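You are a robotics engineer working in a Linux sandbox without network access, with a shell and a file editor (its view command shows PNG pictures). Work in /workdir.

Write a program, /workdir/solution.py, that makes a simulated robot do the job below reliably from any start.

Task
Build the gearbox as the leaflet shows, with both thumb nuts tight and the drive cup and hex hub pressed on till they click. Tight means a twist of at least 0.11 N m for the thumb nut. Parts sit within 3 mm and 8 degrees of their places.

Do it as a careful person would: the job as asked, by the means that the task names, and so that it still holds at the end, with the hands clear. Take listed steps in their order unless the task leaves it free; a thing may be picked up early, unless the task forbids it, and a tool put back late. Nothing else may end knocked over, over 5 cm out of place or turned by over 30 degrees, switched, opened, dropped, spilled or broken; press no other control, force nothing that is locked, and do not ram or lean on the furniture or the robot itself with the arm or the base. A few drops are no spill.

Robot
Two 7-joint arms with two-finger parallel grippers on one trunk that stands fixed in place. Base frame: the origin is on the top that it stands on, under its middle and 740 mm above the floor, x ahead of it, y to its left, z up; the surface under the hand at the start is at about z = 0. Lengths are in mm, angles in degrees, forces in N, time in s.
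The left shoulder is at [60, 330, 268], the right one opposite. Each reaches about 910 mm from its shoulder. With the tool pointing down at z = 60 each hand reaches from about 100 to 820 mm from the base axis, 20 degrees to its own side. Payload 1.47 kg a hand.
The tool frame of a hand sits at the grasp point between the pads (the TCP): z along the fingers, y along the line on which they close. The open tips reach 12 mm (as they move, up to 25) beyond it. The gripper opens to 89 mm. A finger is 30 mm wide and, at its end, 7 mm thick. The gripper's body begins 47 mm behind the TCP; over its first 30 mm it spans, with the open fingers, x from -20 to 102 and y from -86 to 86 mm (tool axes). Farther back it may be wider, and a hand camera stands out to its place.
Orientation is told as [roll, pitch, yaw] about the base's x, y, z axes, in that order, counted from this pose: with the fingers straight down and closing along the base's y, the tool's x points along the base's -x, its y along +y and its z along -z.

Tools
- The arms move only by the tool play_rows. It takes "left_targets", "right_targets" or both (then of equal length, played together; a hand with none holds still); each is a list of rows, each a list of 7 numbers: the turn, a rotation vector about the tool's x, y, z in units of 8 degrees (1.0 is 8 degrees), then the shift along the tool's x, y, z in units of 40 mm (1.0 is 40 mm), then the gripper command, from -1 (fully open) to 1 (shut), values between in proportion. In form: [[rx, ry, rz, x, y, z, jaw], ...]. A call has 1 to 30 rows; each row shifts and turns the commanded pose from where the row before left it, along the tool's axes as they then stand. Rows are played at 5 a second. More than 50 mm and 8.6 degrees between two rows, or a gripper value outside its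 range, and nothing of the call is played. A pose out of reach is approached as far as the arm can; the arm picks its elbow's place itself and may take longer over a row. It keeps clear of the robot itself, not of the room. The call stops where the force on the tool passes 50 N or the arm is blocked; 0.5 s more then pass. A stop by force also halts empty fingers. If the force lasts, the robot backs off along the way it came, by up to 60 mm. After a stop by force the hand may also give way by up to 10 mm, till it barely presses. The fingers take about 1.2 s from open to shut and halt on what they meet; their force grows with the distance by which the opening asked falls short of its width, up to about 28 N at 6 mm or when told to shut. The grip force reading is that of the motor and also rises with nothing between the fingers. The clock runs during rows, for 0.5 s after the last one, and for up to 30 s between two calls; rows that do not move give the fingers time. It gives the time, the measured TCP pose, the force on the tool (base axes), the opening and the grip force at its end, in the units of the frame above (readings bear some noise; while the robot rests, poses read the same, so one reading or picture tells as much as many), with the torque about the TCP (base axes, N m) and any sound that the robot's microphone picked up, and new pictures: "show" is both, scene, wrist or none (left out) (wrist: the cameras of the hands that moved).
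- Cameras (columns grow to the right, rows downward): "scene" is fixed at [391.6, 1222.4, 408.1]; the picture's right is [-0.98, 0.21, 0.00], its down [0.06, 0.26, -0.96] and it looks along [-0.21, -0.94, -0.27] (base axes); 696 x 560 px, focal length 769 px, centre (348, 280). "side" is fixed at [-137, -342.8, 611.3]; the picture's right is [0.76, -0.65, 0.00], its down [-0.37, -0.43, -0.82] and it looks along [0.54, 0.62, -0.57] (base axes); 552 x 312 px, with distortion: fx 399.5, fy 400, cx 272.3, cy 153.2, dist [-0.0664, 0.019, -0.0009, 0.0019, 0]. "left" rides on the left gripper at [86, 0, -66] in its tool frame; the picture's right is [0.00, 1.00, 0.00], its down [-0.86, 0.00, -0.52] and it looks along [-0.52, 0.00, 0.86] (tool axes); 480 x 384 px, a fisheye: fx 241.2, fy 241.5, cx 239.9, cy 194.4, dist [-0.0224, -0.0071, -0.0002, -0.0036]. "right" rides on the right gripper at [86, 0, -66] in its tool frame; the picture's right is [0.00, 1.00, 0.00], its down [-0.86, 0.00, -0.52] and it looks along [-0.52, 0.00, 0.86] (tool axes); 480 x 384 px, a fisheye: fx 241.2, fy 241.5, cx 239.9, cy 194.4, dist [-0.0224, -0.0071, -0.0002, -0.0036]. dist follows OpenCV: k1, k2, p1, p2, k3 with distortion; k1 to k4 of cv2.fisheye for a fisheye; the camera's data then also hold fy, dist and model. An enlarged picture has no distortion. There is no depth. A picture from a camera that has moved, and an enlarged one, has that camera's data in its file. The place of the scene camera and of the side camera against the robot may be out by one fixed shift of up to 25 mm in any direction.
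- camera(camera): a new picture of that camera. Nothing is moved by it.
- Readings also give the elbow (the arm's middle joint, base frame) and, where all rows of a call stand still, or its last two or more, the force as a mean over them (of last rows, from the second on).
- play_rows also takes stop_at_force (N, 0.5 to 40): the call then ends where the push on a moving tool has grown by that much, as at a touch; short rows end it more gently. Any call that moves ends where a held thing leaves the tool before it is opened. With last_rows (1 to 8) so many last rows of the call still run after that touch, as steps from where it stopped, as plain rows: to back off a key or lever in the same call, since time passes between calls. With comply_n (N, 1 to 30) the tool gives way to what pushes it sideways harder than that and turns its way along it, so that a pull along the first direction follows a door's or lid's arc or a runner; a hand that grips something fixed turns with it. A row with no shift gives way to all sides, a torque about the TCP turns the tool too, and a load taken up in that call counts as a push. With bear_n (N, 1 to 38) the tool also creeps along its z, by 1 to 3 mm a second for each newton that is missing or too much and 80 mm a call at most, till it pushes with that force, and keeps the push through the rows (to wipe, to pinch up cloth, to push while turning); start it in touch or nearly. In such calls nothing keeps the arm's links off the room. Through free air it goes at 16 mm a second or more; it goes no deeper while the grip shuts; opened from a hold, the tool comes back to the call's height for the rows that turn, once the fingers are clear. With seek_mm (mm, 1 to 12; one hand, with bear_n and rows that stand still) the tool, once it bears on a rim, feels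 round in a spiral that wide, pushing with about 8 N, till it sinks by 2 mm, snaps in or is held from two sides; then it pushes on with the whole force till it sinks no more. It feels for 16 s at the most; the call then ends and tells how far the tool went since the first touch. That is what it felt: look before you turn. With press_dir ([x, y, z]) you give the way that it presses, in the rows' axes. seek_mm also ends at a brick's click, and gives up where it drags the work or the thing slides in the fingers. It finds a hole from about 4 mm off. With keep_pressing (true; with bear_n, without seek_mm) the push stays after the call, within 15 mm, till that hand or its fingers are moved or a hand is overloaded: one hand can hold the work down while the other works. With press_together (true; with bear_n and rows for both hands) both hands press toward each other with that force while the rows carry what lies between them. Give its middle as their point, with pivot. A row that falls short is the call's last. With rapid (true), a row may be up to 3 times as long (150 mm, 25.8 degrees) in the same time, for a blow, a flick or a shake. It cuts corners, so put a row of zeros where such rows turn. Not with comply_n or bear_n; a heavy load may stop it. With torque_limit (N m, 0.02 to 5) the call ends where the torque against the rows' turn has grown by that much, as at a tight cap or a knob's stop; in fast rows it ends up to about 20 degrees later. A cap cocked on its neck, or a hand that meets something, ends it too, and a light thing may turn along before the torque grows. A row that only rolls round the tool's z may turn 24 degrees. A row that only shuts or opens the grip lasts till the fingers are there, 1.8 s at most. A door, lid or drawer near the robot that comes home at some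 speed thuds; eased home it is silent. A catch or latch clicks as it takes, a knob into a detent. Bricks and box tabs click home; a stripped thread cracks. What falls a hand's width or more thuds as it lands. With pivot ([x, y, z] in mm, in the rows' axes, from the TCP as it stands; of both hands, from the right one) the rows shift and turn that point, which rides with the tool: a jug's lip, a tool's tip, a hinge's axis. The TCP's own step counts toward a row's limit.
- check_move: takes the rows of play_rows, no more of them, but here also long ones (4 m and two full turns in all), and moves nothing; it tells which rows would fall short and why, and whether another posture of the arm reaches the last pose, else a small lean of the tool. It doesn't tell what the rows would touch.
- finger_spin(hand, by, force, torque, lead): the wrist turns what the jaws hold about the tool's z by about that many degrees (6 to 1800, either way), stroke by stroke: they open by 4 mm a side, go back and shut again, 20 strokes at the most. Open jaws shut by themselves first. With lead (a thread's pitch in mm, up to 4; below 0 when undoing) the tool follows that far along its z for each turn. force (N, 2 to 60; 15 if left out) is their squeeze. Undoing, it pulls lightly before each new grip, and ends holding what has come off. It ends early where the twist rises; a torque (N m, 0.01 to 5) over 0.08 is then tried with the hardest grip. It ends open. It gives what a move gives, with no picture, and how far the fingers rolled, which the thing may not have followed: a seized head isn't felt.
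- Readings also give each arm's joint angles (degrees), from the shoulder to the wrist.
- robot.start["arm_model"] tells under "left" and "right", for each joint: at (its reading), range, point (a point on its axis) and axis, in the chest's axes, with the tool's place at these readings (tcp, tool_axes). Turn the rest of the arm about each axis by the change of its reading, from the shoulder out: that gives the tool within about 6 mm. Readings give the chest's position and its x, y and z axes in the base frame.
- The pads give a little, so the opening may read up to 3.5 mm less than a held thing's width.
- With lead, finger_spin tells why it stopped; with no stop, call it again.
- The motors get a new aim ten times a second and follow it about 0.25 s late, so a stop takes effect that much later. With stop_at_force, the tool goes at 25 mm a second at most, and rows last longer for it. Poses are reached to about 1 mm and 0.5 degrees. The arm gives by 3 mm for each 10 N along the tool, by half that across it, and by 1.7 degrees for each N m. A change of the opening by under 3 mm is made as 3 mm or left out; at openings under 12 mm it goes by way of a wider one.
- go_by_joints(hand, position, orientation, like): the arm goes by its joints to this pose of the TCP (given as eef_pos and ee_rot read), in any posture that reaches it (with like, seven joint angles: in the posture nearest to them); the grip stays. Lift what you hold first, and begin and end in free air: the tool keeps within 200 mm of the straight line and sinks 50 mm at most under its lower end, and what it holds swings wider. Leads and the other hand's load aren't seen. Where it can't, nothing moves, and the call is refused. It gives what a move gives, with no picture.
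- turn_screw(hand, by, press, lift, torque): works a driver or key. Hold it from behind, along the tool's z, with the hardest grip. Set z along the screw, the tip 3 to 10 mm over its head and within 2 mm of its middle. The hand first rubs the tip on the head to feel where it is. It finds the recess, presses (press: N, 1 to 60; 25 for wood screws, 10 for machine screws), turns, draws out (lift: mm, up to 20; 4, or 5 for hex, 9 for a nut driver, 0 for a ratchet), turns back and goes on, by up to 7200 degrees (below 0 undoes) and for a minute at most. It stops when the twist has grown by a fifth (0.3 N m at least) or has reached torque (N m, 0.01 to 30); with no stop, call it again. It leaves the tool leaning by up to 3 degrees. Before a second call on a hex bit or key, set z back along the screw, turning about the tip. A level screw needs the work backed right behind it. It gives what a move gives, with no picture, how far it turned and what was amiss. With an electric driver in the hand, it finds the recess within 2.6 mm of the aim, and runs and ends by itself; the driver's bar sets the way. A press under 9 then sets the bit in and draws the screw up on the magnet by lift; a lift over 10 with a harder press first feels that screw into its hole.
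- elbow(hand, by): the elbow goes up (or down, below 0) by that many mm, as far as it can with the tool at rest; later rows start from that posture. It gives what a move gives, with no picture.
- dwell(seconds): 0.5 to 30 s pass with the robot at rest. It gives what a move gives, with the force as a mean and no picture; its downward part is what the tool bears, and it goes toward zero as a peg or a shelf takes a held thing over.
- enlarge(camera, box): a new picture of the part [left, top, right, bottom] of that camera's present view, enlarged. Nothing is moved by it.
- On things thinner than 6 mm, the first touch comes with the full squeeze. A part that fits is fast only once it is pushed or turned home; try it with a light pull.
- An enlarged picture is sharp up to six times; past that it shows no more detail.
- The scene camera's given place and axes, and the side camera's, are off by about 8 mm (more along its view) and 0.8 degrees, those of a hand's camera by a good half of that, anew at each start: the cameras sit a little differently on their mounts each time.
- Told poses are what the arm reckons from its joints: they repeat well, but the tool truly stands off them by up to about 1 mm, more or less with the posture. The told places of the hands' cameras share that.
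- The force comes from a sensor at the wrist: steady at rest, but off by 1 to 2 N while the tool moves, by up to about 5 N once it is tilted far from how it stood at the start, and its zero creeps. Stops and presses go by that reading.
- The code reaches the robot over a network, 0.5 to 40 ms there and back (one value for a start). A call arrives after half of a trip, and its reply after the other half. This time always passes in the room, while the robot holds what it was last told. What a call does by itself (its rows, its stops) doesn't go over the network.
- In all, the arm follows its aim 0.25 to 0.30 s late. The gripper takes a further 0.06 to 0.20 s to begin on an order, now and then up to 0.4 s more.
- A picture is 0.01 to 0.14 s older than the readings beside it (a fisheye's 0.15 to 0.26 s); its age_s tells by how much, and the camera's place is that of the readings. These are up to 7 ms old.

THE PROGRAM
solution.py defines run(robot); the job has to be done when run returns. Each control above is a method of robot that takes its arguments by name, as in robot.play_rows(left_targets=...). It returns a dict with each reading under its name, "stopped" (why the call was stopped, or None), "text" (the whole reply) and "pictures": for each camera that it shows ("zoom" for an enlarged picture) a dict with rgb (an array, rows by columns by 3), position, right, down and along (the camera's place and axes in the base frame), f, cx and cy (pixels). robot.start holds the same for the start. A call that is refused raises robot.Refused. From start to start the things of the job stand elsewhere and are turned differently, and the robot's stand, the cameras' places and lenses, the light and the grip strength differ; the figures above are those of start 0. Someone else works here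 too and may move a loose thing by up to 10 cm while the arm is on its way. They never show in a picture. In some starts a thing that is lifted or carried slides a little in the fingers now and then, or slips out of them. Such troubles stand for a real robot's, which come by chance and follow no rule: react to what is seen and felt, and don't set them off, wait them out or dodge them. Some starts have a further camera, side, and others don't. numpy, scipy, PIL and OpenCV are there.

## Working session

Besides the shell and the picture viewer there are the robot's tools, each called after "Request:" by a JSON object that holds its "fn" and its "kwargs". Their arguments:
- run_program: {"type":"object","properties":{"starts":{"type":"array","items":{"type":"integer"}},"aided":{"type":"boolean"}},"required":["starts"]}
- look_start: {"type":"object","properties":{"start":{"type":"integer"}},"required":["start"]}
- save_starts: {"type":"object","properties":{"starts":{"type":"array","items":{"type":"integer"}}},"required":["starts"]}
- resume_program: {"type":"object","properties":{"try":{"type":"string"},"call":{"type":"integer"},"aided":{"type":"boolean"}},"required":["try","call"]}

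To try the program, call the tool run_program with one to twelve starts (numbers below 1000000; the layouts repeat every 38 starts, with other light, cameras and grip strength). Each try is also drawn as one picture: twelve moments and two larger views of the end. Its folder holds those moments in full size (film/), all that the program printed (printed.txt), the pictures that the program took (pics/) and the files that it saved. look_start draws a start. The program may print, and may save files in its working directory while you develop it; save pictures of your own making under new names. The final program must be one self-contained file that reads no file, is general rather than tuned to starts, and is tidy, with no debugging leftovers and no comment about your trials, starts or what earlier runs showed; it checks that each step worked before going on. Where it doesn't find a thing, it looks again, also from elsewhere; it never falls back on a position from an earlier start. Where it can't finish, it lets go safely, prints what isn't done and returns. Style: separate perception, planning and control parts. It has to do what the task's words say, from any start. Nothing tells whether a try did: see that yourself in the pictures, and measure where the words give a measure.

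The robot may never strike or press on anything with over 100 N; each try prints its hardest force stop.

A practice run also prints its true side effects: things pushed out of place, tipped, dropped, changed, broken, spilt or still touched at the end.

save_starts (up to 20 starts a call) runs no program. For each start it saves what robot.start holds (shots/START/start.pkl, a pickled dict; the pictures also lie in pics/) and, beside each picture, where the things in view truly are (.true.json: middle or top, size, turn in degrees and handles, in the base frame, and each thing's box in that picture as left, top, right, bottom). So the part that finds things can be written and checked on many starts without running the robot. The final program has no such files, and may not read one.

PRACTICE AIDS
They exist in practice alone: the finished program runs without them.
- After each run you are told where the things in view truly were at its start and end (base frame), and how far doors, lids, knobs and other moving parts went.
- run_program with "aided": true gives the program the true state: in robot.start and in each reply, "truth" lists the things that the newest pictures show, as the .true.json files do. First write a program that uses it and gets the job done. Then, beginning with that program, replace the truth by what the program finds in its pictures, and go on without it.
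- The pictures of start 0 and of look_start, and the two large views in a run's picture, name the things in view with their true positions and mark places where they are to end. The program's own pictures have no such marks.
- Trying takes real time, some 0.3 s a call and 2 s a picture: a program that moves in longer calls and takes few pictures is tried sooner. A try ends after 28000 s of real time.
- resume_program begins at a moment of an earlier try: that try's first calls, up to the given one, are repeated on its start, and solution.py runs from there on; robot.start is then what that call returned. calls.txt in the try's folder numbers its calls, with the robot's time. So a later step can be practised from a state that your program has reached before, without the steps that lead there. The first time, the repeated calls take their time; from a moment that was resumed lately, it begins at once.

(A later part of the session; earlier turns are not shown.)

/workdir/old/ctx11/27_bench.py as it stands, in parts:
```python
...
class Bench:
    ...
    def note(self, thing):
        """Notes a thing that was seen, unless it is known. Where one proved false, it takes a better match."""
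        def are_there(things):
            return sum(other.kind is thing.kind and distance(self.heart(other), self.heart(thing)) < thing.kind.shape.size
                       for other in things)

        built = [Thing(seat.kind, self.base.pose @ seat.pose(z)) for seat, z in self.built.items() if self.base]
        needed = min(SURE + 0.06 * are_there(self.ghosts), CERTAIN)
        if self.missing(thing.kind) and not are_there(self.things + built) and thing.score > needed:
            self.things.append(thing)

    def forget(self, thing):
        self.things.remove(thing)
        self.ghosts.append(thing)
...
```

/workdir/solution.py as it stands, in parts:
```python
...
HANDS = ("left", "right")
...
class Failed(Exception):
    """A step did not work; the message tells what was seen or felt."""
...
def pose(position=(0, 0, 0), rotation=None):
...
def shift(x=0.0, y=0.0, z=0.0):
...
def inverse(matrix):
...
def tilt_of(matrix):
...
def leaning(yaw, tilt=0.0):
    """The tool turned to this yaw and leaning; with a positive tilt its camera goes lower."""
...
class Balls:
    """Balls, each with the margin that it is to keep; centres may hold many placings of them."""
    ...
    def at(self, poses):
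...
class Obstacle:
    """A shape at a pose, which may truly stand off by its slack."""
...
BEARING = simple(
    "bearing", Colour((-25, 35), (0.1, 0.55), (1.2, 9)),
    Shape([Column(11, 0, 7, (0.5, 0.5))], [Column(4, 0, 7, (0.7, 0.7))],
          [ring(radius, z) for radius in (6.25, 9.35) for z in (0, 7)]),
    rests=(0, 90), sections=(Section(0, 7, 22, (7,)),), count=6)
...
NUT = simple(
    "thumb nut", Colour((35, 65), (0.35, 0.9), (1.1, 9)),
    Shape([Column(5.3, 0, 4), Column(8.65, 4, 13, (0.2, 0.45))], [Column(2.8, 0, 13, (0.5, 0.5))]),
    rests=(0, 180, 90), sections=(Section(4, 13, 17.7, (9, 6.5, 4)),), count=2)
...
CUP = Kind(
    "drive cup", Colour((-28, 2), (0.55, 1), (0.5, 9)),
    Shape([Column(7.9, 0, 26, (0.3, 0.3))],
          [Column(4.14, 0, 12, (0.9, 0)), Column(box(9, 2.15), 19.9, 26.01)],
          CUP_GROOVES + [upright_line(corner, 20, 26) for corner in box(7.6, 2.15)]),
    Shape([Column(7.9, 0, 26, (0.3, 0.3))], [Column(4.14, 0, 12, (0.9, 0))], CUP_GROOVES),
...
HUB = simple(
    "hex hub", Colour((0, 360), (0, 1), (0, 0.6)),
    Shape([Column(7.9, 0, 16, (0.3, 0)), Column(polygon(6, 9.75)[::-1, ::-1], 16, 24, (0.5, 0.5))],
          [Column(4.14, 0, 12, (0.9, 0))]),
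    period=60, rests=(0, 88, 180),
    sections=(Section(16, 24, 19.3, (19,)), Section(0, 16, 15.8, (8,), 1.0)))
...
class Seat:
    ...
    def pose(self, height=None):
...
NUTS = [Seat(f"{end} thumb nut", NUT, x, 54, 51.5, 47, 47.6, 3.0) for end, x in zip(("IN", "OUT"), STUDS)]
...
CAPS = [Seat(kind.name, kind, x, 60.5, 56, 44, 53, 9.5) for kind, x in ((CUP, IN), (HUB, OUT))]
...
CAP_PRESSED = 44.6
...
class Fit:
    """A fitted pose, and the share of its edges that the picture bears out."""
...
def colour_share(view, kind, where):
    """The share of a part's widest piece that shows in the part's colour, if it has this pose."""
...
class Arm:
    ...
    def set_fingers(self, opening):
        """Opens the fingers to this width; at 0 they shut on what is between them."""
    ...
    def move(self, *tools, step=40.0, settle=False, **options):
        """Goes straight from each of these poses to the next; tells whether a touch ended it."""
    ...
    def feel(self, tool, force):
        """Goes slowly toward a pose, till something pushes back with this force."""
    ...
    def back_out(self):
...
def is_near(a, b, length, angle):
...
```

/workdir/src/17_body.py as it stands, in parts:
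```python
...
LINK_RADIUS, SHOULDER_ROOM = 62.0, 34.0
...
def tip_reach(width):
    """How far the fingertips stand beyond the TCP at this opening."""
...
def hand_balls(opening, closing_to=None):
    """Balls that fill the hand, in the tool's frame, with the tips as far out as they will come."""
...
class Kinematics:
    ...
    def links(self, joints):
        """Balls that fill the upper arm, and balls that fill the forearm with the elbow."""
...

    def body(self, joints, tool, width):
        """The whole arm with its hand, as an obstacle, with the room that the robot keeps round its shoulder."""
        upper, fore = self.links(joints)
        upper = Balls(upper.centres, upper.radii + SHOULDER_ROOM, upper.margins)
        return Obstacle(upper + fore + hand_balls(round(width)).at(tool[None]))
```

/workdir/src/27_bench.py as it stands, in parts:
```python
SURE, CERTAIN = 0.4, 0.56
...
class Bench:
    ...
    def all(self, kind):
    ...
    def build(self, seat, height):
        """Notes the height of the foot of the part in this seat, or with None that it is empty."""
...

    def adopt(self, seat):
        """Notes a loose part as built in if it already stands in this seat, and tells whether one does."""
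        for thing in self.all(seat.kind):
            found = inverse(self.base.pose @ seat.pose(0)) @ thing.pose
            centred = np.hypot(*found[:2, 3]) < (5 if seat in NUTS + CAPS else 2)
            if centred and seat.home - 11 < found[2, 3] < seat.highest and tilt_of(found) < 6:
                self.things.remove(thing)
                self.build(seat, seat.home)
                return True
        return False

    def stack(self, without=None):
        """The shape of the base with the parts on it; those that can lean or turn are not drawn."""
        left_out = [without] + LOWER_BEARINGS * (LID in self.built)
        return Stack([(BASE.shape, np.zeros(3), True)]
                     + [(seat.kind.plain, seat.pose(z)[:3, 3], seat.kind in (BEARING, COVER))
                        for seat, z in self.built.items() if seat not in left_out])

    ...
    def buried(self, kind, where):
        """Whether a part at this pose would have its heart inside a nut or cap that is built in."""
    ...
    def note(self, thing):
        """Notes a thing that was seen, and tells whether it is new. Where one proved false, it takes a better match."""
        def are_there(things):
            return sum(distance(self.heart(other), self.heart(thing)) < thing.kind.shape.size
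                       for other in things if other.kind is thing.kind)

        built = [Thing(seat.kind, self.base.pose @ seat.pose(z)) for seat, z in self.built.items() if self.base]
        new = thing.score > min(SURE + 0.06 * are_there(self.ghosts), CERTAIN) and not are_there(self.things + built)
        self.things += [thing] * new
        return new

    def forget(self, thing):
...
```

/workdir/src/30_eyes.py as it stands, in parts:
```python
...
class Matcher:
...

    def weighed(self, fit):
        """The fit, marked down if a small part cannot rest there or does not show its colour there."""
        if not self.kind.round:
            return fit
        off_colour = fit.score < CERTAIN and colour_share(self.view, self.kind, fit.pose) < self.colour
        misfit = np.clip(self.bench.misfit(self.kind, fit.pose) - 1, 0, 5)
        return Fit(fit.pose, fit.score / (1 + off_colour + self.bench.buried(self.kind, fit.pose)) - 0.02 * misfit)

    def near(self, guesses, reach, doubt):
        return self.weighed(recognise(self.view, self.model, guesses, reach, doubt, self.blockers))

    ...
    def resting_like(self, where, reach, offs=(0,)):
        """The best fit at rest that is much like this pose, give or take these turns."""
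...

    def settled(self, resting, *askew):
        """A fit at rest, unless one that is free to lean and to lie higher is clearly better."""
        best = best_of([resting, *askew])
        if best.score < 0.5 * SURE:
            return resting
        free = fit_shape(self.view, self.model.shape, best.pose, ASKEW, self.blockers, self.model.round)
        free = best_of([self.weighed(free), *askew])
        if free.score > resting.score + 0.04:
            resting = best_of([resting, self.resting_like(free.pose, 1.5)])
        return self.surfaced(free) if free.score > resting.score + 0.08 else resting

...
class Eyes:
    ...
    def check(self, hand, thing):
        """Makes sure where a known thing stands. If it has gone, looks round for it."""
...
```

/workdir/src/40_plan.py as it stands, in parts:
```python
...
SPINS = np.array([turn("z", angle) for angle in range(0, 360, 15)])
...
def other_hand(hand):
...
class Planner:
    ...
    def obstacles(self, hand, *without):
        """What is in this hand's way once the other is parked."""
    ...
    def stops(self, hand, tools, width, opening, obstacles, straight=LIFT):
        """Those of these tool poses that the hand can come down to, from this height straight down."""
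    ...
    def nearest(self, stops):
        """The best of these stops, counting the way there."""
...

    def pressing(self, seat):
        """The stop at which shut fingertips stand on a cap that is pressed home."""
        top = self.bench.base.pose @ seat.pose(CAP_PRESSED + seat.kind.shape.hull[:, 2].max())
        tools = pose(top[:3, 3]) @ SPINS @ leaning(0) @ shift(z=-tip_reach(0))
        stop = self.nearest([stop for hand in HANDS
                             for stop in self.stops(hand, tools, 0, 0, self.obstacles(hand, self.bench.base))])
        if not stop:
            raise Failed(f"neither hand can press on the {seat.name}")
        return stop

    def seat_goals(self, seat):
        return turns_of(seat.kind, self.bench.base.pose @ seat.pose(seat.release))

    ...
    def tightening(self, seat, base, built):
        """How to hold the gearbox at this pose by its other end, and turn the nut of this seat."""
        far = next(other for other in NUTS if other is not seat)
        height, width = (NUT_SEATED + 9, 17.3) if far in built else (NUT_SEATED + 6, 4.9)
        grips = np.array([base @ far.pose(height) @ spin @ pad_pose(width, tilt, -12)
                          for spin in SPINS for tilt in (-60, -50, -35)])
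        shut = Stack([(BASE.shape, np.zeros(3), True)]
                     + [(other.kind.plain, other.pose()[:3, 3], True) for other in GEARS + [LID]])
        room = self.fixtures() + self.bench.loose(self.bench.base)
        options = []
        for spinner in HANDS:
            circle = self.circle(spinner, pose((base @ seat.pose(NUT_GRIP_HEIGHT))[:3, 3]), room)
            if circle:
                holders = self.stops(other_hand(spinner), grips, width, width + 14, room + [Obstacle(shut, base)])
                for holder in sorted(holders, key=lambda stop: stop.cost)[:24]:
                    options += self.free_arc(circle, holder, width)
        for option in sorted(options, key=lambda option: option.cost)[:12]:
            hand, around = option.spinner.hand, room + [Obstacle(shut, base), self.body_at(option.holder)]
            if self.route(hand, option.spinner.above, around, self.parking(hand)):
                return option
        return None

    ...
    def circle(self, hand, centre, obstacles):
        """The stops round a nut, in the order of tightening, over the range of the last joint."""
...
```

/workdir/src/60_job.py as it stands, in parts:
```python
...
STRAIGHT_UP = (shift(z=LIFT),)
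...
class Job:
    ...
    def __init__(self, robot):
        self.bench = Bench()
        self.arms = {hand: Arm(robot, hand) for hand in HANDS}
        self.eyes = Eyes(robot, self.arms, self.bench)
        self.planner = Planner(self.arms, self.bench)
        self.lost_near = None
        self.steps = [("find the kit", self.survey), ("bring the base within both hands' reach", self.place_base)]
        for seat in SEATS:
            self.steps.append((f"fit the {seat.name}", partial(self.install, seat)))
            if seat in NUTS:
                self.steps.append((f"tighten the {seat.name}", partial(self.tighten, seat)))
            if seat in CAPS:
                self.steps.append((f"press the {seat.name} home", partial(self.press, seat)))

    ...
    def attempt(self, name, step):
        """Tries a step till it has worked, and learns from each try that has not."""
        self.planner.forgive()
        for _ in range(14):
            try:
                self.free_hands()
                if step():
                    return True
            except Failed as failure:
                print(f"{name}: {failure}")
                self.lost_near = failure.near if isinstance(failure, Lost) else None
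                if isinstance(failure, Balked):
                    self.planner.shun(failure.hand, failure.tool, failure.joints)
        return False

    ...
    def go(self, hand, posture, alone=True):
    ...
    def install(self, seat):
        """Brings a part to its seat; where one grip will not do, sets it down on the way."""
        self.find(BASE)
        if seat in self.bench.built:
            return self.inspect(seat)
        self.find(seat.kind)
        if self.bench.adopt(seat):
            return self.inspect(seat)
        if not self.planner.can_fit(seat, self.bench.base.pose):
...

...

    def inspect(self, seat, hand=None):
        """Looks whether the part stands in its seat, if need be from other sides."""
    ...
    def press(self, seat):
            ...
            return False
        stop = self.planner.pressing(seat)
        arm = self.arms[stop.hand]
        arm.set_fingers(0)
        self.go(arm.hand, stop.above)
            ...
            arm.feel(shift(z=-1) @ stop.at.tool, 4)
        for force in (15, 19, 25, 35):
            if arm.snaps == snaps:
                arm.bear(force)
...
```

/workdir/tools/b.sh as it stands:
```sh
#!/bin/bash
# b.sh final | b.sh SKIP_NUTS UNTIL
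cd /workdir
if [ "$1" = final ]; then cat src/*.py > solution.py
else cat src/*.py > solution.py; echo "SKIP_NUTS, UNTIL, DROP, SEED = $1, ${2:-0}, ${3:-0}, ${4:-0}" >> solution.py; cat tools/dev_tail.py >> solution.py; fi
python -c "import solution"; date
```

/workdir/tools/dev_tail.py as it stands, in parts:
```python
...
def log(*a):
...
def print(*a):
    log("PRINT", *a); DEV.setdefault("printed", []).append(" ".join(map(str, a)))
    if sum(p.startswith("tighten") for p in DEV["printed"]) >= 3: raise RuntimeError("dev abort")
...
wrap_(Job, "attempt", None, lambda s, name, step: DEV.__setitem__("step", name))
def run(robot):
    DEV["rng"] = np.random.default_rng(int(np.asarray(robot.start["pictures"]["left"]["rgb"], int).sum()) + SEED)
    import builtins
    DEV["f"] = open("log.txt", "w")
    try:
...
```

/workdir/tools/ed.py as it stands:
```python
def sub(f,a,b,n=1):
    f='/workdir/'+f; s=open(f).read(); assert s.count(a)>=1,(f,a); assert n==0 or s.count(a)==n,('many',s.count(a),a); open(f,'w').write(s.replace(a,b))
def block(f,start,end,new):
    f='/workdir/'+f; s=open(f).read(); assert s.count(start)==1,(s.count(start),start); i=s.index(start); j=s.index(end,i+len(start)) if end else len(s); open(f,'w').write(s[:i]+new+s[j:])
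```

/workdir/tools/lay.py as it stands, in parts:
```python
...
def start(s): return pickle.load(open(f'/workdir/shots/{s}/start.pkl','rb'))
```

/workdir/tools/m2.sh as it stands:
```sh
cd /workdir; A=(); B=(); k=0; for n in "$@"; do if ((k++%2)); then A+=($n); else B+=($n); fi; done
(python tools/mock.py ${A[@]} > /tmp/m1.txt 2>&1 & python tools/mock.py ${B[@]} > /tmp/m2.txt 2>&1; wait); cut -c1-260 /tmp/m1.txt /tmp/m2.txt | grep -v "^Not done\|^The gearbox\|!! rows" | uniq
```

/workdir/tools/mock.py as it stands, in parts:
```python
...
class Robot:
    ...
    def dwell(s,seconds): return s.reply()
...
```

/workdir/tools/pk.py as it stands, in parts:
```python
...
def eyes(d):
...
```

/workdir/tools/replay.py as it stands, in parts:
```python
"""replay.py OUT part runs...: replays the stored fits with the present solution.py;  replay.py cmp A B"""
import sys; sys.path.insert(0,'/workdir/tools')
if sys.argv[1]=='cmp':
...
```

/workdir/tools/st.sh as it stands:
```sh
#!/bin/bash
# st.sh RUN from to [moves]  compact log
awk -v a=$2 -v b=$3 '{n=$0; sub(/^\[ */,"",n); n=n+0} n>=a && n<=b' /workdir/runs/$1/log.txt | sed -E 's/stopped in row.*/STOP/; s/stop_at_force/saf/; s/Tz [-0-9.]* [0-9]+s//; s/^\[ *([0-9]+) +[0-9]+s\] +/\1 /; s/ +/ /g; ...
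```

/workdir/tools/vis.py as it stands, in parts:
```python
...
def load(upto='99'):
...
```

```bash
cd /workdir && cat > /tmp/e1.py <<'EOF'
import sys; sys.path.insert(0,'/workdir/tools')
from ed import *
# 1 crash
sub('src/27_bench.py','''        self.things += [thing] * new
        return new
''','''        if new:
            self.things.append(thing)
        return new
''')
sub('src/60_job.py','''            except Failed as failure:
                print(f"{name}: {failure}")
''','''            except Exception as failure:
                print(f"{name}: {failure if isinstance(failure, Failed) else repr(failure)}")
''')
# 2 holder
sub('src/17_body.py','''    def body(self, joints, tool, width):
        """The whole arm with its hand, as an obstacle, with the room that the robot keeps round its shoulder."""
        upper, fore = self.links(joints)
        upper = Balls(upper.centres, upper.radii + SHOULDER_ROOM, upper.margins)
        return Obstacle(upper + fore + hand_balls(round(width)).at(tool[None]))
''','''    def upper_arm(self, joints):
        """Balls that fill the upper arm and the room that the robot keeps round it."""
        upper, _ = self.links(joints)
        return Balls(upper.centres, upper.radii + SHOULDER_ROOM, upper.margins)

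    def body(self, joints, tool, width):
        """The whole arm with its hand, as an obstacle."""
        return Obstacle(self.upper_arm(joints) + self.links(joints)[1] + hand_balls(round(width)).at(tool[None]))
''')
sub('src/40_plan.py','''                holders = self.stops(other_hand(spinner), grips, width, width + 14, room + [Obstacle(shut, base)])
''','''                upper_arm = Obstacle(self.arms[spinner].kinematics.upper_arm(circle[0].at.joints))
                around = self.obstacles(other_hand(spinner), self.bench.base) + [Obstacle(shut, base), upper_arm]
                holders = self.stops(other_hand(spinner), grips, width, width + 14, around)
''')
# 3 cocked bearing
block('src/27_bench.py','    def adopt(self, seat):','    def stack(self','''    def at_seat(self, seat):
        """The loose parts of its kind that lie on the axis of this seat, each with its pose against the seat."""
        found = [(thing, inverse(self.base.pose @ seat.pose(0)) @ thing.pose) for thing in self.all(seat.kind)]
        return [(thing, where) for thing, where in found
                if np.hypot(*where[:2, 3]) < 5 and seat.home - 11 < where[2, 3] < seat.home + 14]

    def adopt(self, seat):
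        """Notes a loose part as built in if it already stands in this seat, and tells whether one does."""
        for thing, where in self.at_seat(seat):
            centred = seat in NUTS + CAPS or np.hypot(*where[:2, 3]) < 2
            if centred and where[2, 3] < seat.highest and tilt_of(where) < 6:
                self.things.remove(thing)
                self.build(seat, seat.home)
                return True
        return False

''')
block('src/40_plan.py','    def pressing(self, seat):','    def seat_goals','''    def pressing(self, seat, foot, opening):
        """The stop at which the fingertips stand on the part in this seat, once its foot is at this height."""
        base = self.bench.base
        top = base.pose @ seat.pose(foot + seat.kind.shape.hull[:, 2].max())
        tools = pose(top[:3, 3]) @ SPINS @ leaning(0) @ shift(z=-tip_reach(opening))
        rest = [Obstacle(self.bench.stack(without=seat), base.pose)]
        stop = self.nearest([stop for hand in HANDS
                             for stop in self.stops(hand, tools, opening, opening, self.obstacles(hand, base) + rest)])
        if not stop:
            raise Failed(f"neither hand can press on the {seat.name}")
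        return stop

''')
sub('src/60_job.py','''            return self.inspect(seat)
        if not self.planner.can_fit''','''            return self.inspect(seat)
        if seat.kind is BEARING and self.bench.at_seat(seat):
            return self.settle(seat)
        if not self.planner.can_fit''')
sub('src/60_job.py','''    def inspect(self, seat, hand=None):''','''    def come_over(self, seat, foot, opening):
        """Brings the fingertips over the part in a seat; gives the stop at which they have pushed it to this height."""
        stop = self.planner.pressing(seat, foot, opening)
        for _ in range(3):
            arm = self.arms[stop.hand]
            arm.set_fingers(opening)
            self.go(arm.hand, stop.above)
            self.eyes.check(arm.hand, self.bench.base)
            stop = self.planner.pressing(seat, foot, opening)
            if stop.hand == arm.hand and is_near(arm.tool, stop.above.tool, 20, 16):
                arm.way_out = STRAIGHT_UP
                if not arm.move(stop.above.tool, shift(z=15) @ stop.at.tool, step=5, stop_at_force=4):
                    arm.feel(shift(z=-1) @ stop.at.tool, 4)
                return stop
        raise Failed("the base looks different each time")

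    def settle(self, seat):
        """Pushes a bearing that lies askew in the mouth of its seat level, with a fingertip on each side."""
        for thing, _ in self.bench.at_seat(seat):
            self.bench.things.remove(thing)
        self.bench.build(seat, seat.home)
        stop = self.come_over(seat, seat.home, 13)
        arm = self.arms[stop.hand]
        arm.feel(shift(z=-2) @ stop.at.tool, 10)
        arm.back_out()
        return self.inspect(seat, arm.hand)

    def inspect(self, seat, hand=None):''')
block('src/60_job.py','''        stop = self.planner.pressing(seat)
        arm = self.arms[stop.hand]
        arm.set_fingers(0)''','''        for force in (15, 19''','''        snaps = {hand: arm.snaps for hand, arm in self.arms.items()}
        arm = self.arms[self.come_over(seat, CAP_PRESSED, 0).hand]
''')
sub('src/60_job.py','if arm.snaps == snaps:','if arm.snaps == snaps[arm.hand]:')
# 4 cup and hub
block('src/30_eyes.py','    def weighed(self, fit):','    def near(self','''    def off_colour(self, fit):
        """Whether a fit lacks the part's colour. Of the two caps, which are much alike, only the cup is red."""
        if self.kind in (CUP, HUB) and (colour_share(self.view, CUP, fit.pose) > 0.2) != (self.kind is CUP):
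            return True
        return fit.score < CERTAIN and colour_share(self.view, self.kind, fit.pose) < self.colour

    def weighed(self, fit):
        """The fit, marked down if a small part cannot rest there or does not show its colour there."""
        if not self.kind.round:
            return fit
        misfit = np.clip(self.bench.misfit(self.kind, fit.pose) - 1, 0, 5)
        faults = int(self.off_colour(fit)) + self.bench.buried(self.kind, fit.pose)
        return Fit(fit.pose, fit.score / (1 + faults) - 0.02 * misfit)

''')
sub('src/30_eyes.py','''    def settled(self, resting, *askew):
        """A fit at rest, unless one that is free to lean and to lie higher is clearly better."""
''','''    def either_way(self, fit):
        """The fit, unless it is of a lying nut or cap that matches better when turned end for end."""
        if self.kind not in (CUP, HUB, NUT) or fit.score < 0.7 * SURE or abs(tilt_of(fit.pose) - 90) > 30:
            return fit
        turned = self.resting_like(fit.pose, 13, (175, 180, 185))
        return turned if turned.score > fit.score + 0.02 else fit

    def settled(self, resting, *askew):
        """A fit at rest, unless one that is free to lean and to lie higher is clearly better."""
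        resting = self.either_way(resting)
''')
EOF
python /tmp/e1.py && bash tools/b.sh final && awk 'length>120' solution.py; grep -n "self.snaps" src/*.py; sed -n '/def press(self/,/^def carried/p' src/60_job.py
```

```text
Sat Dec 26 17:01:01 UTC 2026
src/50_arm.py:25:        self.load, self.way_out, self.snaps = None, (), 0
src/50_arm.py:37:        self.snaps += bool(re.search(r"heard:.*(snap|click)", reply["text"]))
    def press(self, seat):
        """Presses a cap down its shaft with the shut fingertips, till it clicks."""
        self.find(BASE)
        if seat not in self.bench.built:
            self.install(seat)
            return False
        snaps = {hand: arm.snaps for hand, arm in self.arms.items()}
        arm = self.arms[self.come_over(seat, CAP_PRESSED, 0).hand]
        for force in (15, 19, 25, 35):
            if arm.snaps == snaps[arm.hand]:
                arm.bear(force)
        foot = arm.tool[2, 3] - tip_reach(0) - seat.kind.shape.hull[:, 2].max()
        arm.let_up()
        arm.set_fingers(40)
        self.bench.build(seat, max(foot, CAP_PRESSED))
        return self.inspect(seat, arm.hand) and abs(foot - CAP_PRESSED) < 2.2


def carried(stop, before, now):
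```

```bash
cd /workdir && cat > /tmp/e2.py <<'EOF'
import sys; sys.path.insert(0,'/workdir/tools')
from ed import *
sub('src/60_job.py','''        snaps = {hand: arm.snaps for hand, arm in self.arms.items()}
        arm = self.arms[self.come_over(seat, CAP_PRESSED, 0).hand]
''','''        arm = self.arms[self.come_over(seat, CAP_PRESSED, 0).hand]
        snaps = arm.snaps
''')
sub('src/60_job.py','if arm.snaps == snaps[arm.hand]:','if arm.snaps == snaps:')
sub('src/60_job.py','''        if seat.kind is BEARING and self.bench.at_seat(seat):
''','''        if seat.kind is BEARING and self.bench.at_seat(seat) and self.settled.count(seat) < 2:
''')
sub('src/60_job.py','''        self.lost_near = None
        self.steps''','''        self.lost_near, self.settled = None, []
        self.steps''')
sub('src/60_job.py','''        self.bench.build(seat, seat.home)
        stop = self.come_over(seat, seat.home, 13)
''','''        self.bench.build(seat, seat.home)
        self.settled.append(seat)
        stop = self.come_over(seat, seat.home, 13)
''')
sub('src/27_bench.py','''        """The loose parts of its kind that lie on the axis of this seat, each with its pose against the seat."""''','''        """The loose parts of its kind that lie about level in this seat, each with its pose against the seat."""''')
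sub('src/27_bench.py','''        return [(thing, where) for thing, where in found
                if np.hypot(*where[:2, 3]) < 5 and seat.home - 11 < where[2, 3] < seat.home + 14]
''','''        return [(thing, where) for thing, where in found
                if np.hypot(*where[:2, 3]) < 5 and -11 < where[2, 3] - seat.home < 14 and abs(where[2, 2]) > 0.75]
''')
EOF
python /tmp/e2.py && bash tools/b.sh final && awk 'length>120' solution.py; bash tools/st.sh 043_start250 128 176 1 | cut -c1-130; grep -n "" runs/043_start250/calls.txt | sed -n '140,150p' | cut -c1-150
```

```text
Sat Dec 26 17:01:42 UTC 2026
128 go_by l [364.2 310.1 116.1] [-0.3 -30. -89.7] w 21.2 F [-0.4 -0.3 0.1] 
130 load bearing 0.74 raw/used [0.4 0.2 -0.2] [0.1 0.1 0.1] 0.2
131 measure base l 0.64 [364.3 267.6 -0. ] t0.5 h-120.3 moved [0.9 -0.1 -0.2]
132 play_ l 3 [364. 266.9 116.6] [0.5 -29.7 -90.3] w 21.2 F [-0.5 -0.2 0. ] 
133 play_ l 16 {'saf': 4.0} [364.5 266.9 44. ] [0.5 -29.7 -90.3] w 21.2 F [-0.2 -0.2 0.1] 
134 play_ l 4 {'saf': 4.0} [364.3 266.8 40.7] [0.5 -29.7 -90.3] w 21.2 F [-0.3 -0.4 -0.1] STOP
135 play_ l 3 {'saf': 6.0} [364.8 266.9 39.8] [0.5 -29.7 -90.3] w 21.2 F [-0.3 -0.6 -0.1] STOP
135 lower middle bearing in the base True foot 8.7
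136 play_ l 1 [364.8 266.9 39.8] [0.5 -29.7 -90.3] w 29.2 F [-0.3 -0.6 0.2] 
137 play_ l 6 [364.2 267.2 115. ] [0.5 -29.7 -90.3] w 29.2 F [-0.3 -0.5 0.1] 
138 measure base l 0.59 [365.2 267.5 0.2] t0.3 h-120.4 moved [0.9 -0.2 0.2]
139 seated middle bearing in the base None 0.30 [0. -0. 6.3] t0.1
140 go_by l [376. 264. 105.4] [0. 0.1 159.9] w 29.2 F [-0.2 -0.4 0.2] 
142 measure base l 0.64 [364. 267.8 0.2] t0.1 h-120.6 moved [-1.2 0.3 0. ]
143 seated middle bearing in the base 7.8 0.36 [-0.6 -0.2 7.8] t0.2
144 go_by l [355.5 259.6 105.2] [-0.2 0.1 40.1] w 29.2 F [-0.3 -0.2 0.3] 
146 measure base l 0.63 [364. 268.1 0. ] t0.0 h-120.5 moved [0. 0.3 -0.2]
147 seated middle bearing in the base 8.16 0.43 [-0. -0. 8.2] t0.1
147 PRINT fit the middle bearing in the base: the middle bearing in the base does not stand in its place
148 go_by l [333.1 213.2 182.5] [-0.1 0. 60. ] w 29.2 F [0.4 -0.3 0.4] 
151 identify bearing l [478.2 85. ] 0.07 - cpu 1
152 identify bearing l [445.6 254.1] 0.14 - cpu 1
153 identify bearing l [451.3 359.8] 0.04 - cpu 1
154 identify bearing l [466.7 288.7] 0.05 - cpu 1
155 go_by l [396.5 268.7 130.5] [0. 0. 180.] w 29.2 F [-0.3 -0.3 0.2] 
158 identify bearing l [364. 268.1] 0.84 [364.7 269.8 8.2] t16.4 h-106.8 cpu 6
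159 play_ l 1 [396.3 268.2 130.4] [0. -0.1 179.9] w 34.4 F [-0.3 -0.3 0.3] 
160 go_by l [305.1 453.9 115.3] [0.2 0.3 165.1] w 34.4 F [-0.3 -0.4 0.2] 
162 measure bearing rack l 0.70 [283. 457.6 0.8] t0.5 h76.5 moved [-0.2 0.3 -0.4]
163 measure bearing l 0.85 [302.5 453.2 12.9] t0.2 h149.0 moved [-3.2 -0.2 -0. ]
163 close_on the bearing left [302.4 453.2 40.8] lean 0 cost 0.8
164 play_ l 17 {'saf': 5} [302.5 453.1 41.1] [0.2 0.1 165.2] w 34.4 F [-0.2 -0.2 0.2] 
165 play_ l 1 [302.5 453.1 41.1] [0.2 0.1 165.2] w 22.0 F [-0.2 -0.2 0.3] 
166 play_ l 6 [302.3 453.2 115.1] [0.2 0.2 165.2] w 22.0 F [-0.2 -0.2 -0.1] 
167 go_by l [364. 267.8 113.8] [0.3 0. 150.2] w 21.6 F [-0.2 -0.3 0. ] 
169 load bearing 0.90 raw/used [-0.4 0.2 -0.1] [-0.1 0.1 -0.2] 0.1
170 measure base l 0.70 [364. 267.7 0.2] t0.1 h-120.6 moved [-0. -0.4 0.2]
171 play_ l 16 {'saf': 4.0} [364.2 267.7 41.7] [0.3 0. 150.3] w 21.6 F [-0.1 -0.2 0.3] 
172 play_ l 4 {'saf': 4.0} [364.5 267.6 40.4] [0.3 0. 150.3] w 21.6 F [-0.2 -0.2 0.6] STOP
173 play_ l 4 {'saf': 6.0} [364.5 267.9 40.4] [0.2 -0.1 150.2] w 21.6 F [0. 0. 0.8] STOP
174 play_ l 4 {'saf': 8.0} [364.5 267.3 40.4] [0. 0. 150.3] w 21.6 F [0. -0.4 0.5] STOP
174 lower middle bearing in the base False foot 12.4
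174 PRINT the middle bearing in the base did not go in
175 play_ l 6 [363.7 267.5 112.9] [-0.1 -0.5 150.3] w 21.6 F [-0.2 -0.2 0. ] 
176 go_by l [364.7 267.6 113.5] [0.2 -0.2 -179.7] w 21.6 F [-0.1 -0.1 0.2] 
140:140 192.9 s go_by_joints
141:141 193.9 s dwell
142:142 193.9 s enlarge
143:143 194.5 s enlarge
144:144 197.7 s go_by_joints
145:145 198.7 s dwell
146:146 198.8 s enlarge
147:147 199.4 s enlarge
148:148 200.9 s go_by_joints
149:149 201.9 s dwell
150:150 202.0 s camera
```

```bash
cd /workdir && bash tools/b.sh 1 5 0 0
```

```text
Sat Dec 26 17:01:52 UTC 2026
```

Request:
{"fn": "resume_program", "kwargs": {"try": "043_start250", "call": 147}}

```text
start 250: the program crashed; ended at 199 s after 0 calls; force stops 0; side effects: none; picture: runs/044_start250/film.png
truly, at the start (base frame, mm): gearbox base middle [180.0, 398.0, 27.0], turned -94.0 degrees; skate bearing middle [271.0, 503.0, 17.0], turned -103.0 degrees; skate bearing middle [262.0, 462.0, 17.0], turned -103.0 degrees; skate bearing middle [253.0, 421.0, 17.0], turned -103.0 degrees; skate bearing middle [312.0, 494.0, 17.0], turned -103.0 degrees; skate bearing middle [303.0, 453.0, 17.0], turned -103.0 degrees; skate bearing middle [294.0, 412.0, 17.0], turned -103.0 degrees; input gear middle [246.0, -94.0, 28.0], turned -119.0 degrees; cluster gear middle [460.0, 126.0, 21.0], turned 28.0 degrees; output gear middle [414.0, 209.0, 28.0], turned 61.0 degrees; gearbox cover middle [309.0, 287.0, 16.0], turned 70.0 degrees; thumb nut middle [445.0, 286.0, 7.0], turned 65.0 degrees; thumb nut middle [96.0, 150.0, 7.0], turned 118.0 degrees; drive cup middle [331.0, 105.0, 8.0], turned -172.0 degrees; hex hub middle [463.0, 38.0, 8.0], turned 50.0 degrees; leaflet middle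 [619.0, 180.0, 133.0], turned -90.0 degrees
truly, at the end (base frame, mm): gearbox base middle [363.0, 265.0, 27.0], turned -120.0 degrees; skate bearing middle [271.0, 503.0, 17.0], turned -103.0 degrees; skate bearing middle [262.0, 462.0, 17.0], turned -103.0 degrees; skate bearing middle [365.0, 269.0, 11.0], turned -14.0 degrees; skate bearing middle [312.0, 494.0, 17.0], turned -103.0 degrees; skate bearing middle [303.0, 453.0, 17.0], turned -103.0 degrees; skate bearing middle [380.0, 295.0, 9.0], turned -147.0 degrees; input gear middle [246.0, -94.0, 28.0], turned -119.0 degrees; cluster gear middle [460.0, 126.0, 21.0], turned 28.0 degrees; output gear middle [414.0, 209.0, 28.0], turned 61.0 degrees; gearbox cover middle [306.0, 288.0, 16.0], turned 68.0 degrees; thumb nut middle [445.0, 286.0, 7.0], turned 65.0 degrees; thumb nut middle [96.0, 150.0, 7.0], turned 118.0 degrees; drive cup middle [331.0, 105.0, 8.0], turned -172.0 degrees; hex hub middle [463.0, 38.0, 8.0], turned 50.0 degrees; bearing rack middle [283.0, 458.0, 9.0], turned -103.0 degrees
Traceback (most recent call last):
  File "solution.py", line 2948, in run
    DEV["rng"] = np.random.default_rng(int(np.asarray(robot.start["pictures"]["left"]["rgb"], int).sum()) + SEED)
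                                                      ~~~~~~~~~~~~~~~~~~~~~~~^^^^^^^^
KeyError: 'left'
```

```bash
cd /workdir && python - <<'EOF'
import sys; sys.path.insert(0,'/workdir/tools')
from ed import *
sub('tools/dev_tail.py','''def run(robot):
''','''def run(robot):
    if "arm_model" not in robot.start or "left" not in robot.start.get("pictures", {}):
        old = pickle.load(open("/workdir/shots/0/start.pkl", "rb")); robot.start = {**old, **{k: v for k, v in robot.dwell(seconds=0.5).items() if k != "pictures"}}
''')
sub('tools/dev_tail.py','''    log("PRINT", *a);''','''    if "Error(" in str(a[0]): log(traceback.format_exc())
    log("PRINT", *a);''')
EOF
bash tools/b.sh 1 5 0 0
```

```text
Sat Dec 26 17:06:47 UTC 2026
```

Request:
{"fn": "resume_program", "kwargs": {"try": "043_start250", "call": 147}}

```text
start 250: the program ran to its end; ended at 361 s after 132 calls; force stops 0; side effects: none; picture: runs/045_start250/film.png
truly, at the start (base frame, mm): gearbox base middle [180.0, 398.0, 27.0], turned -94.0 degrees; skate bearing middle [271.0, 503.0, 17.0], turned -103.0 degrees; skate bearing middle [262.0, 462.0, 17.0], turned -103.0 degrees; skate bearing middle [253.0, 421.0, 17.0], turned -103.0 degrees; skate bearing middle [312.0, 494.0, 17.0], turned -103.0 degrees; skate bearing middle [303.0, 453.0, 17.0], turned -103.0 degrees; skate bearing middle [294.0, 412.0, 17.0], turned -103.0 degrees; input gear middle [246.0, -94.0, 28.0], turned -119.0 degrees; cluster gear middle [460.0, 126.0, 21.0], turned 28.0 degrees; output gear middle [414.0, 209.0, 28.0], turned 61.0 degrees; gearbox cover middle [309.0, 287.0, 16.0], turned 70.0 degrees; thumb nut middle [445.0, 286.0, 7.0], turned 65.0 degrees; thumb nut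 middle [96.0, 150.0, 7.0], turned 118.0 degrees; drive cup middle [331.0, 105.0, 8.0], turned -172.0 degrees; hex hub middle [463.0, 38.0, 8.0], turned 50.0 degrees; leaflet middle [619.0, 180.0, 133.0], turned -90.0 degrees
truly, at the end (base frame, mm): gearbox base middle [362.0, 265.0, 27.0], turned -120.0 degrees; skate bearing middle [271.0, 503.0, 17.0], turned -103.0 degrees; skate bearing middle [262.0, 462.0, 17.0], turned -103.0 degrees; skate bearing middle [364.0, 267.0, 9.0], turned -14.0 degrees; skate bearing middle [312.0, 494.0, 17.0], turned -103.0 degrees; skate bearing middle [348.0, 240.0, 9.0], turned -177.0 degrees; skate bearing middle [380.0, 294.0, 9.0], turned -147.0 degrees; input gear middle [246.0, -94.0, 28.0], turned -119.0 degrees; cluster gear middle [460.0, 126.0, 21.0], turned 28.0 degrees; output gear middle [414.0, 209.0, 28.0], turned 61.0 degrees; gearbox cover middle [306.0, 288.0, 16.0], turned 68.0 degrees; thumb nut middle [445.0, 286.0, 7.0], turned 65.0 degrees; thumb nut middle [96.0, 150.0, 7.0], turned 118.0 degrees; drive cup middle [331.0, 105.0, 8.0], turned -172.0 degrees; hex hub middle [463.0, 38.0, 8.0], turned 50.0 degrees; filament spool middle [584.0, -432.0, 96.0], turned 50.0 degrees
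223s 131 calls; 0 troubles; The gearbox is built.
```

```bash
cd /workdir && awk '/STEP fit the IN/{p=1} p' runs/045_start250/log.txt | sed -E 's/stopped in row.*/STOP/; s/stop_at_force/saf/; s/Tz [-0-9.]* [0-9]+s//; s/^\[ *([0-9]+) +[0-9]+s\] +/\1 /; s/ +/ /g; s/\[ /[/g' | cut -c1-130 | head -40
```

```text
89 STEP fit the IN bearing in the base
90 play_ r 1 [336.1 257.6 131.7] [0.3 -0.1 19.8] w 12.8 F [-0.1 0.1 -0.3] 
91 go_by r [379.5 295.9 112.2] [0. -0.2 -119.7] w 12.8 F [-0.1 0.1 -0.4] 
93 measure base r 0.69 [364.9 268.7 0.1] t0.1 h-119.7 moved [0.6 0. 0.1]
94 play_ r 14 {'saf': 4} [380.7 295.6 52. ] [0. -0.2 -120.2] w 12.8 F [0.2 0.1 -0.3] 
95 play_ r 9 {'saf': 4} [380.6 295.8 36.5] [0. -0.2 -120.2] w 12.8 F [0.1 0.2 -0.2] 
96 play_ r 1 {'saf': 10} [380.7 296. 36.5] [0. -0.1 -120.2] w 12.8 F [0.2 0.5 1.3] 
97 play_ r 6 [380.6 295.3 110.6] [0. -0.2 -120.2] w 12.8 F [-0.5 0.3 -0.3] 
98 measure base r 0.70 [364.4 268.5 -0.1] t0.3 h-119.7 moved [-0.4 -0.1 -0.2]
99 seated IN bearing in the base 5.23 0.89 [0. 0. 5.2] t0.3
99 DONE fit the IN bearing in the base
99 STEP fit the middle bearing in the base
100 go_by r [364.9 268.3 112.8] [0.2 -0.1 -60.2] w 12.8 F [-0.1 0.3 -0.4] 
102 measure base r 0.65 [364.2 268.2 -0.1] t0.2 h-119.7 moved [-0.3 -0.3 -0. ]
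103 play_ r 14 {'saf': 4} [364.5 267.9 52.3] [0.2 -0.1 -60.1] w 12.8 F [0.3 -0.1 -0.5] 
104 play_ r 9 {'saf': 4} [364.3 267.9 36.5] [0.2 -0.1 -60.1] w 12.8 F [-0.3 0.2 0.3] 
105 play_ r 1 {'saf': 10} [364.4 268. 36.5] [0.2 -0.1 -60.1] w 12.8 F [-0.4 -0.3 1.9] 
106 play_ r 6 [364.4 268.6 110.6] [0.3 -0.1 -60.1] w 12.8 F [0.1 -0.1 -0.5] 
107 measure base r 0.69 [364. 268.4 -0.1] t0.2 h-119.7 moved [-0.2 0.2 -0. ]
108 seated middle bearing in the base 4.83 0.85 [0.3 -0.1 4.8] t0.6
108 DONE fit the middle bearing in the base
108 STEP fit the OUT bearing in the base
109 play_ l 1 [224.9 615.8 349.4] [0. -0.2 -119.9] w 34.4 F [-0.2 -0.5 0.2] 
110 go_by r [550. -136.7 289.8] [1.1 -0.2 -129.8] w 12.8 F [-0.4 0.4 -0.2] 
111 go_by r [369.4 -443.2 350.6] [0.1 0. 160. ] w 12.8 F [0. 0.2 -0.3] 
113 go_by l [307.1 453.1 115.3] [0.1 0.5 164.8] w 34.4 F [-0.1 -0.7 0.1] 
115 measure bearing rack l 0.71 [284.5 458. 1.8] t0.4 h76.8 moved [-2.6 0.5 1.5]
116 measure bearing l 0.77 [303.5 453.6 13. ] t0.1 h137.9 moved [-3.5 0.5 0.1]
116 close_on the bearing left [303.5 453.6 40.9] lean 0 cost 0.8
117 play_ l 17 {'saf': 5} [303.5 453.8 40.3] [0.1 0.1 164.9] w 34.4 F [-0.2 -0.6 0.2] 
118 play_ l 1 [303.4 453.7 40.3] [0.1 0.1 164.9] w 22.0 F [-0.3 -0.7 0.4] 
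119 play_ l 6 [303.2 453.5 116.1] [0.1 0.1 164.9] w 22.0 F [0. -0.7 -0.2] 
120 go_by l [348.3 240.8 112.3] [-0.2 -0.1 89.7] w 22.0 F [-0.1 -0.5 -0.1] 
122 load bearing 0.85 raw/used [-0.4 -0. -0.5] [-0.2 -0. -0.3] 0.4
123 measure base l 0.69 [364.1 267. 0. ] t0.2 h-120.7 moved [0.2 -1.5 0.2]
124 play_ l 16 {'saf': 4.0} [347.9 240.3 40.3] [-0.2 -0.1 89.9] w 22.0 F [-0.2 -0.5 0.1] 
125 play_ l 4 {'saf': 4.0} [348.7 239.9 35.3] [-0.2 -0.1 89.9] w 22.0 F [0. -0.6 0.4] STOP
125 lower OUT bearing in the base True foot 8.4
126 play_ l 1 [347.9 240.5 35.1] [-0.2 -0.1 89.9] w 28.8 F [-0.2 -0.7 0.1] 
127 play_ l 6 [347.8 239.6 110.1] [-0.2 -0.1 89.9] w 28.8 F [-0.2 -0.6 0.2] 
```

```bash
cd /workdir && bash tools/b.sh final && timeout 570 bash tools/m2.sh 17 22 37 2 5 7 11 14 15 19 20 24
```

```text
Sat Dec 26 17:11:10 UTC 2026
22 53s calls 315 swings 84 base:l15>REST0 nut:l15>15 gear:l35 arc264 gear:r50 arc228 cup:l45>45 hub:l2>REST88 hub:l43>45
2 29s calls 329 swings 97 base:r0>REST0 gear:l35 arc156 nut:r30>30 gear:l35 arc264 cup:l60>30 hub:r28>60
7 23s calls 268 swings 69 gear:r30>30 nut:r15>15 gear:l35 arc252 nut:r30>30 gear:r60 arc264 cup:l30>60 hub:r28>60
14 33s calls 313 swings 87 gear:r60 arc264 gear:l35 arc204 cup:l0>REST90 cup:l45>45 hub:r2>REST88 hub:r58>30
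19 16s calls 294 swings 86 gear:r30>30 gear:l35 arc192 gear:r35 arc192 cup:r30>60 hub:l28>60
24 25s calls 263 swings 63 bear:l30>30 bear:l30>30 gear:l15>15 gear:l15>15 gear:l35 arc240 gear:r60 arc264 cup:r30>60 hub:l28>60
17 65s calls 306 swings 83 base:r0>REST0 gear:r15>15 gear:r15>15 nut:r15>15 gear:r35 arc252 nut:r30>30 gear:r60 arc156 bear:r30>30 bear:r30>30 cup:r30>60 hub:r2>REST88 hub:r28>60
37 49s calls 353 swings 103 base:r0>REST0 gear:l50 arc264 nut:l15>15 gear:r60 arc264 bear:l30>30 bear:l30>30 bear:l30>30 cup:l0>REST90 cup:l30>60 hub:l2>REST88 hub:l28>60
5 31s calls 300 swings 82 base:r0>REST0 gear:r30>30 gear:r35 arc228 gear:l35 arc264 cup:l45>45 hub:r58>30
11 26s calls 292 swings 80 nut:r30>30 gear:r35 arc240 gear:l60 arc264 cup:l0>REST90 cup:l45>45 hub:r28>60
15 14s calls 262 swings 67 gear:l35 arc264 gear:r35 arc204 cup:r30>60 hub:r43>45
20 33s calls 315 swings 85 base:l0>REST0 gear:r15>15 gear:l35 arc264 gear:r50 arc228 cup:l30>60 hub:l45>REST88 hub:r58>30
```

```bash
cd /workdir && bash tools/b.sh 1 0 0 0
```

```text
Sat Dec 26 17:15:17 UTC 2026
```

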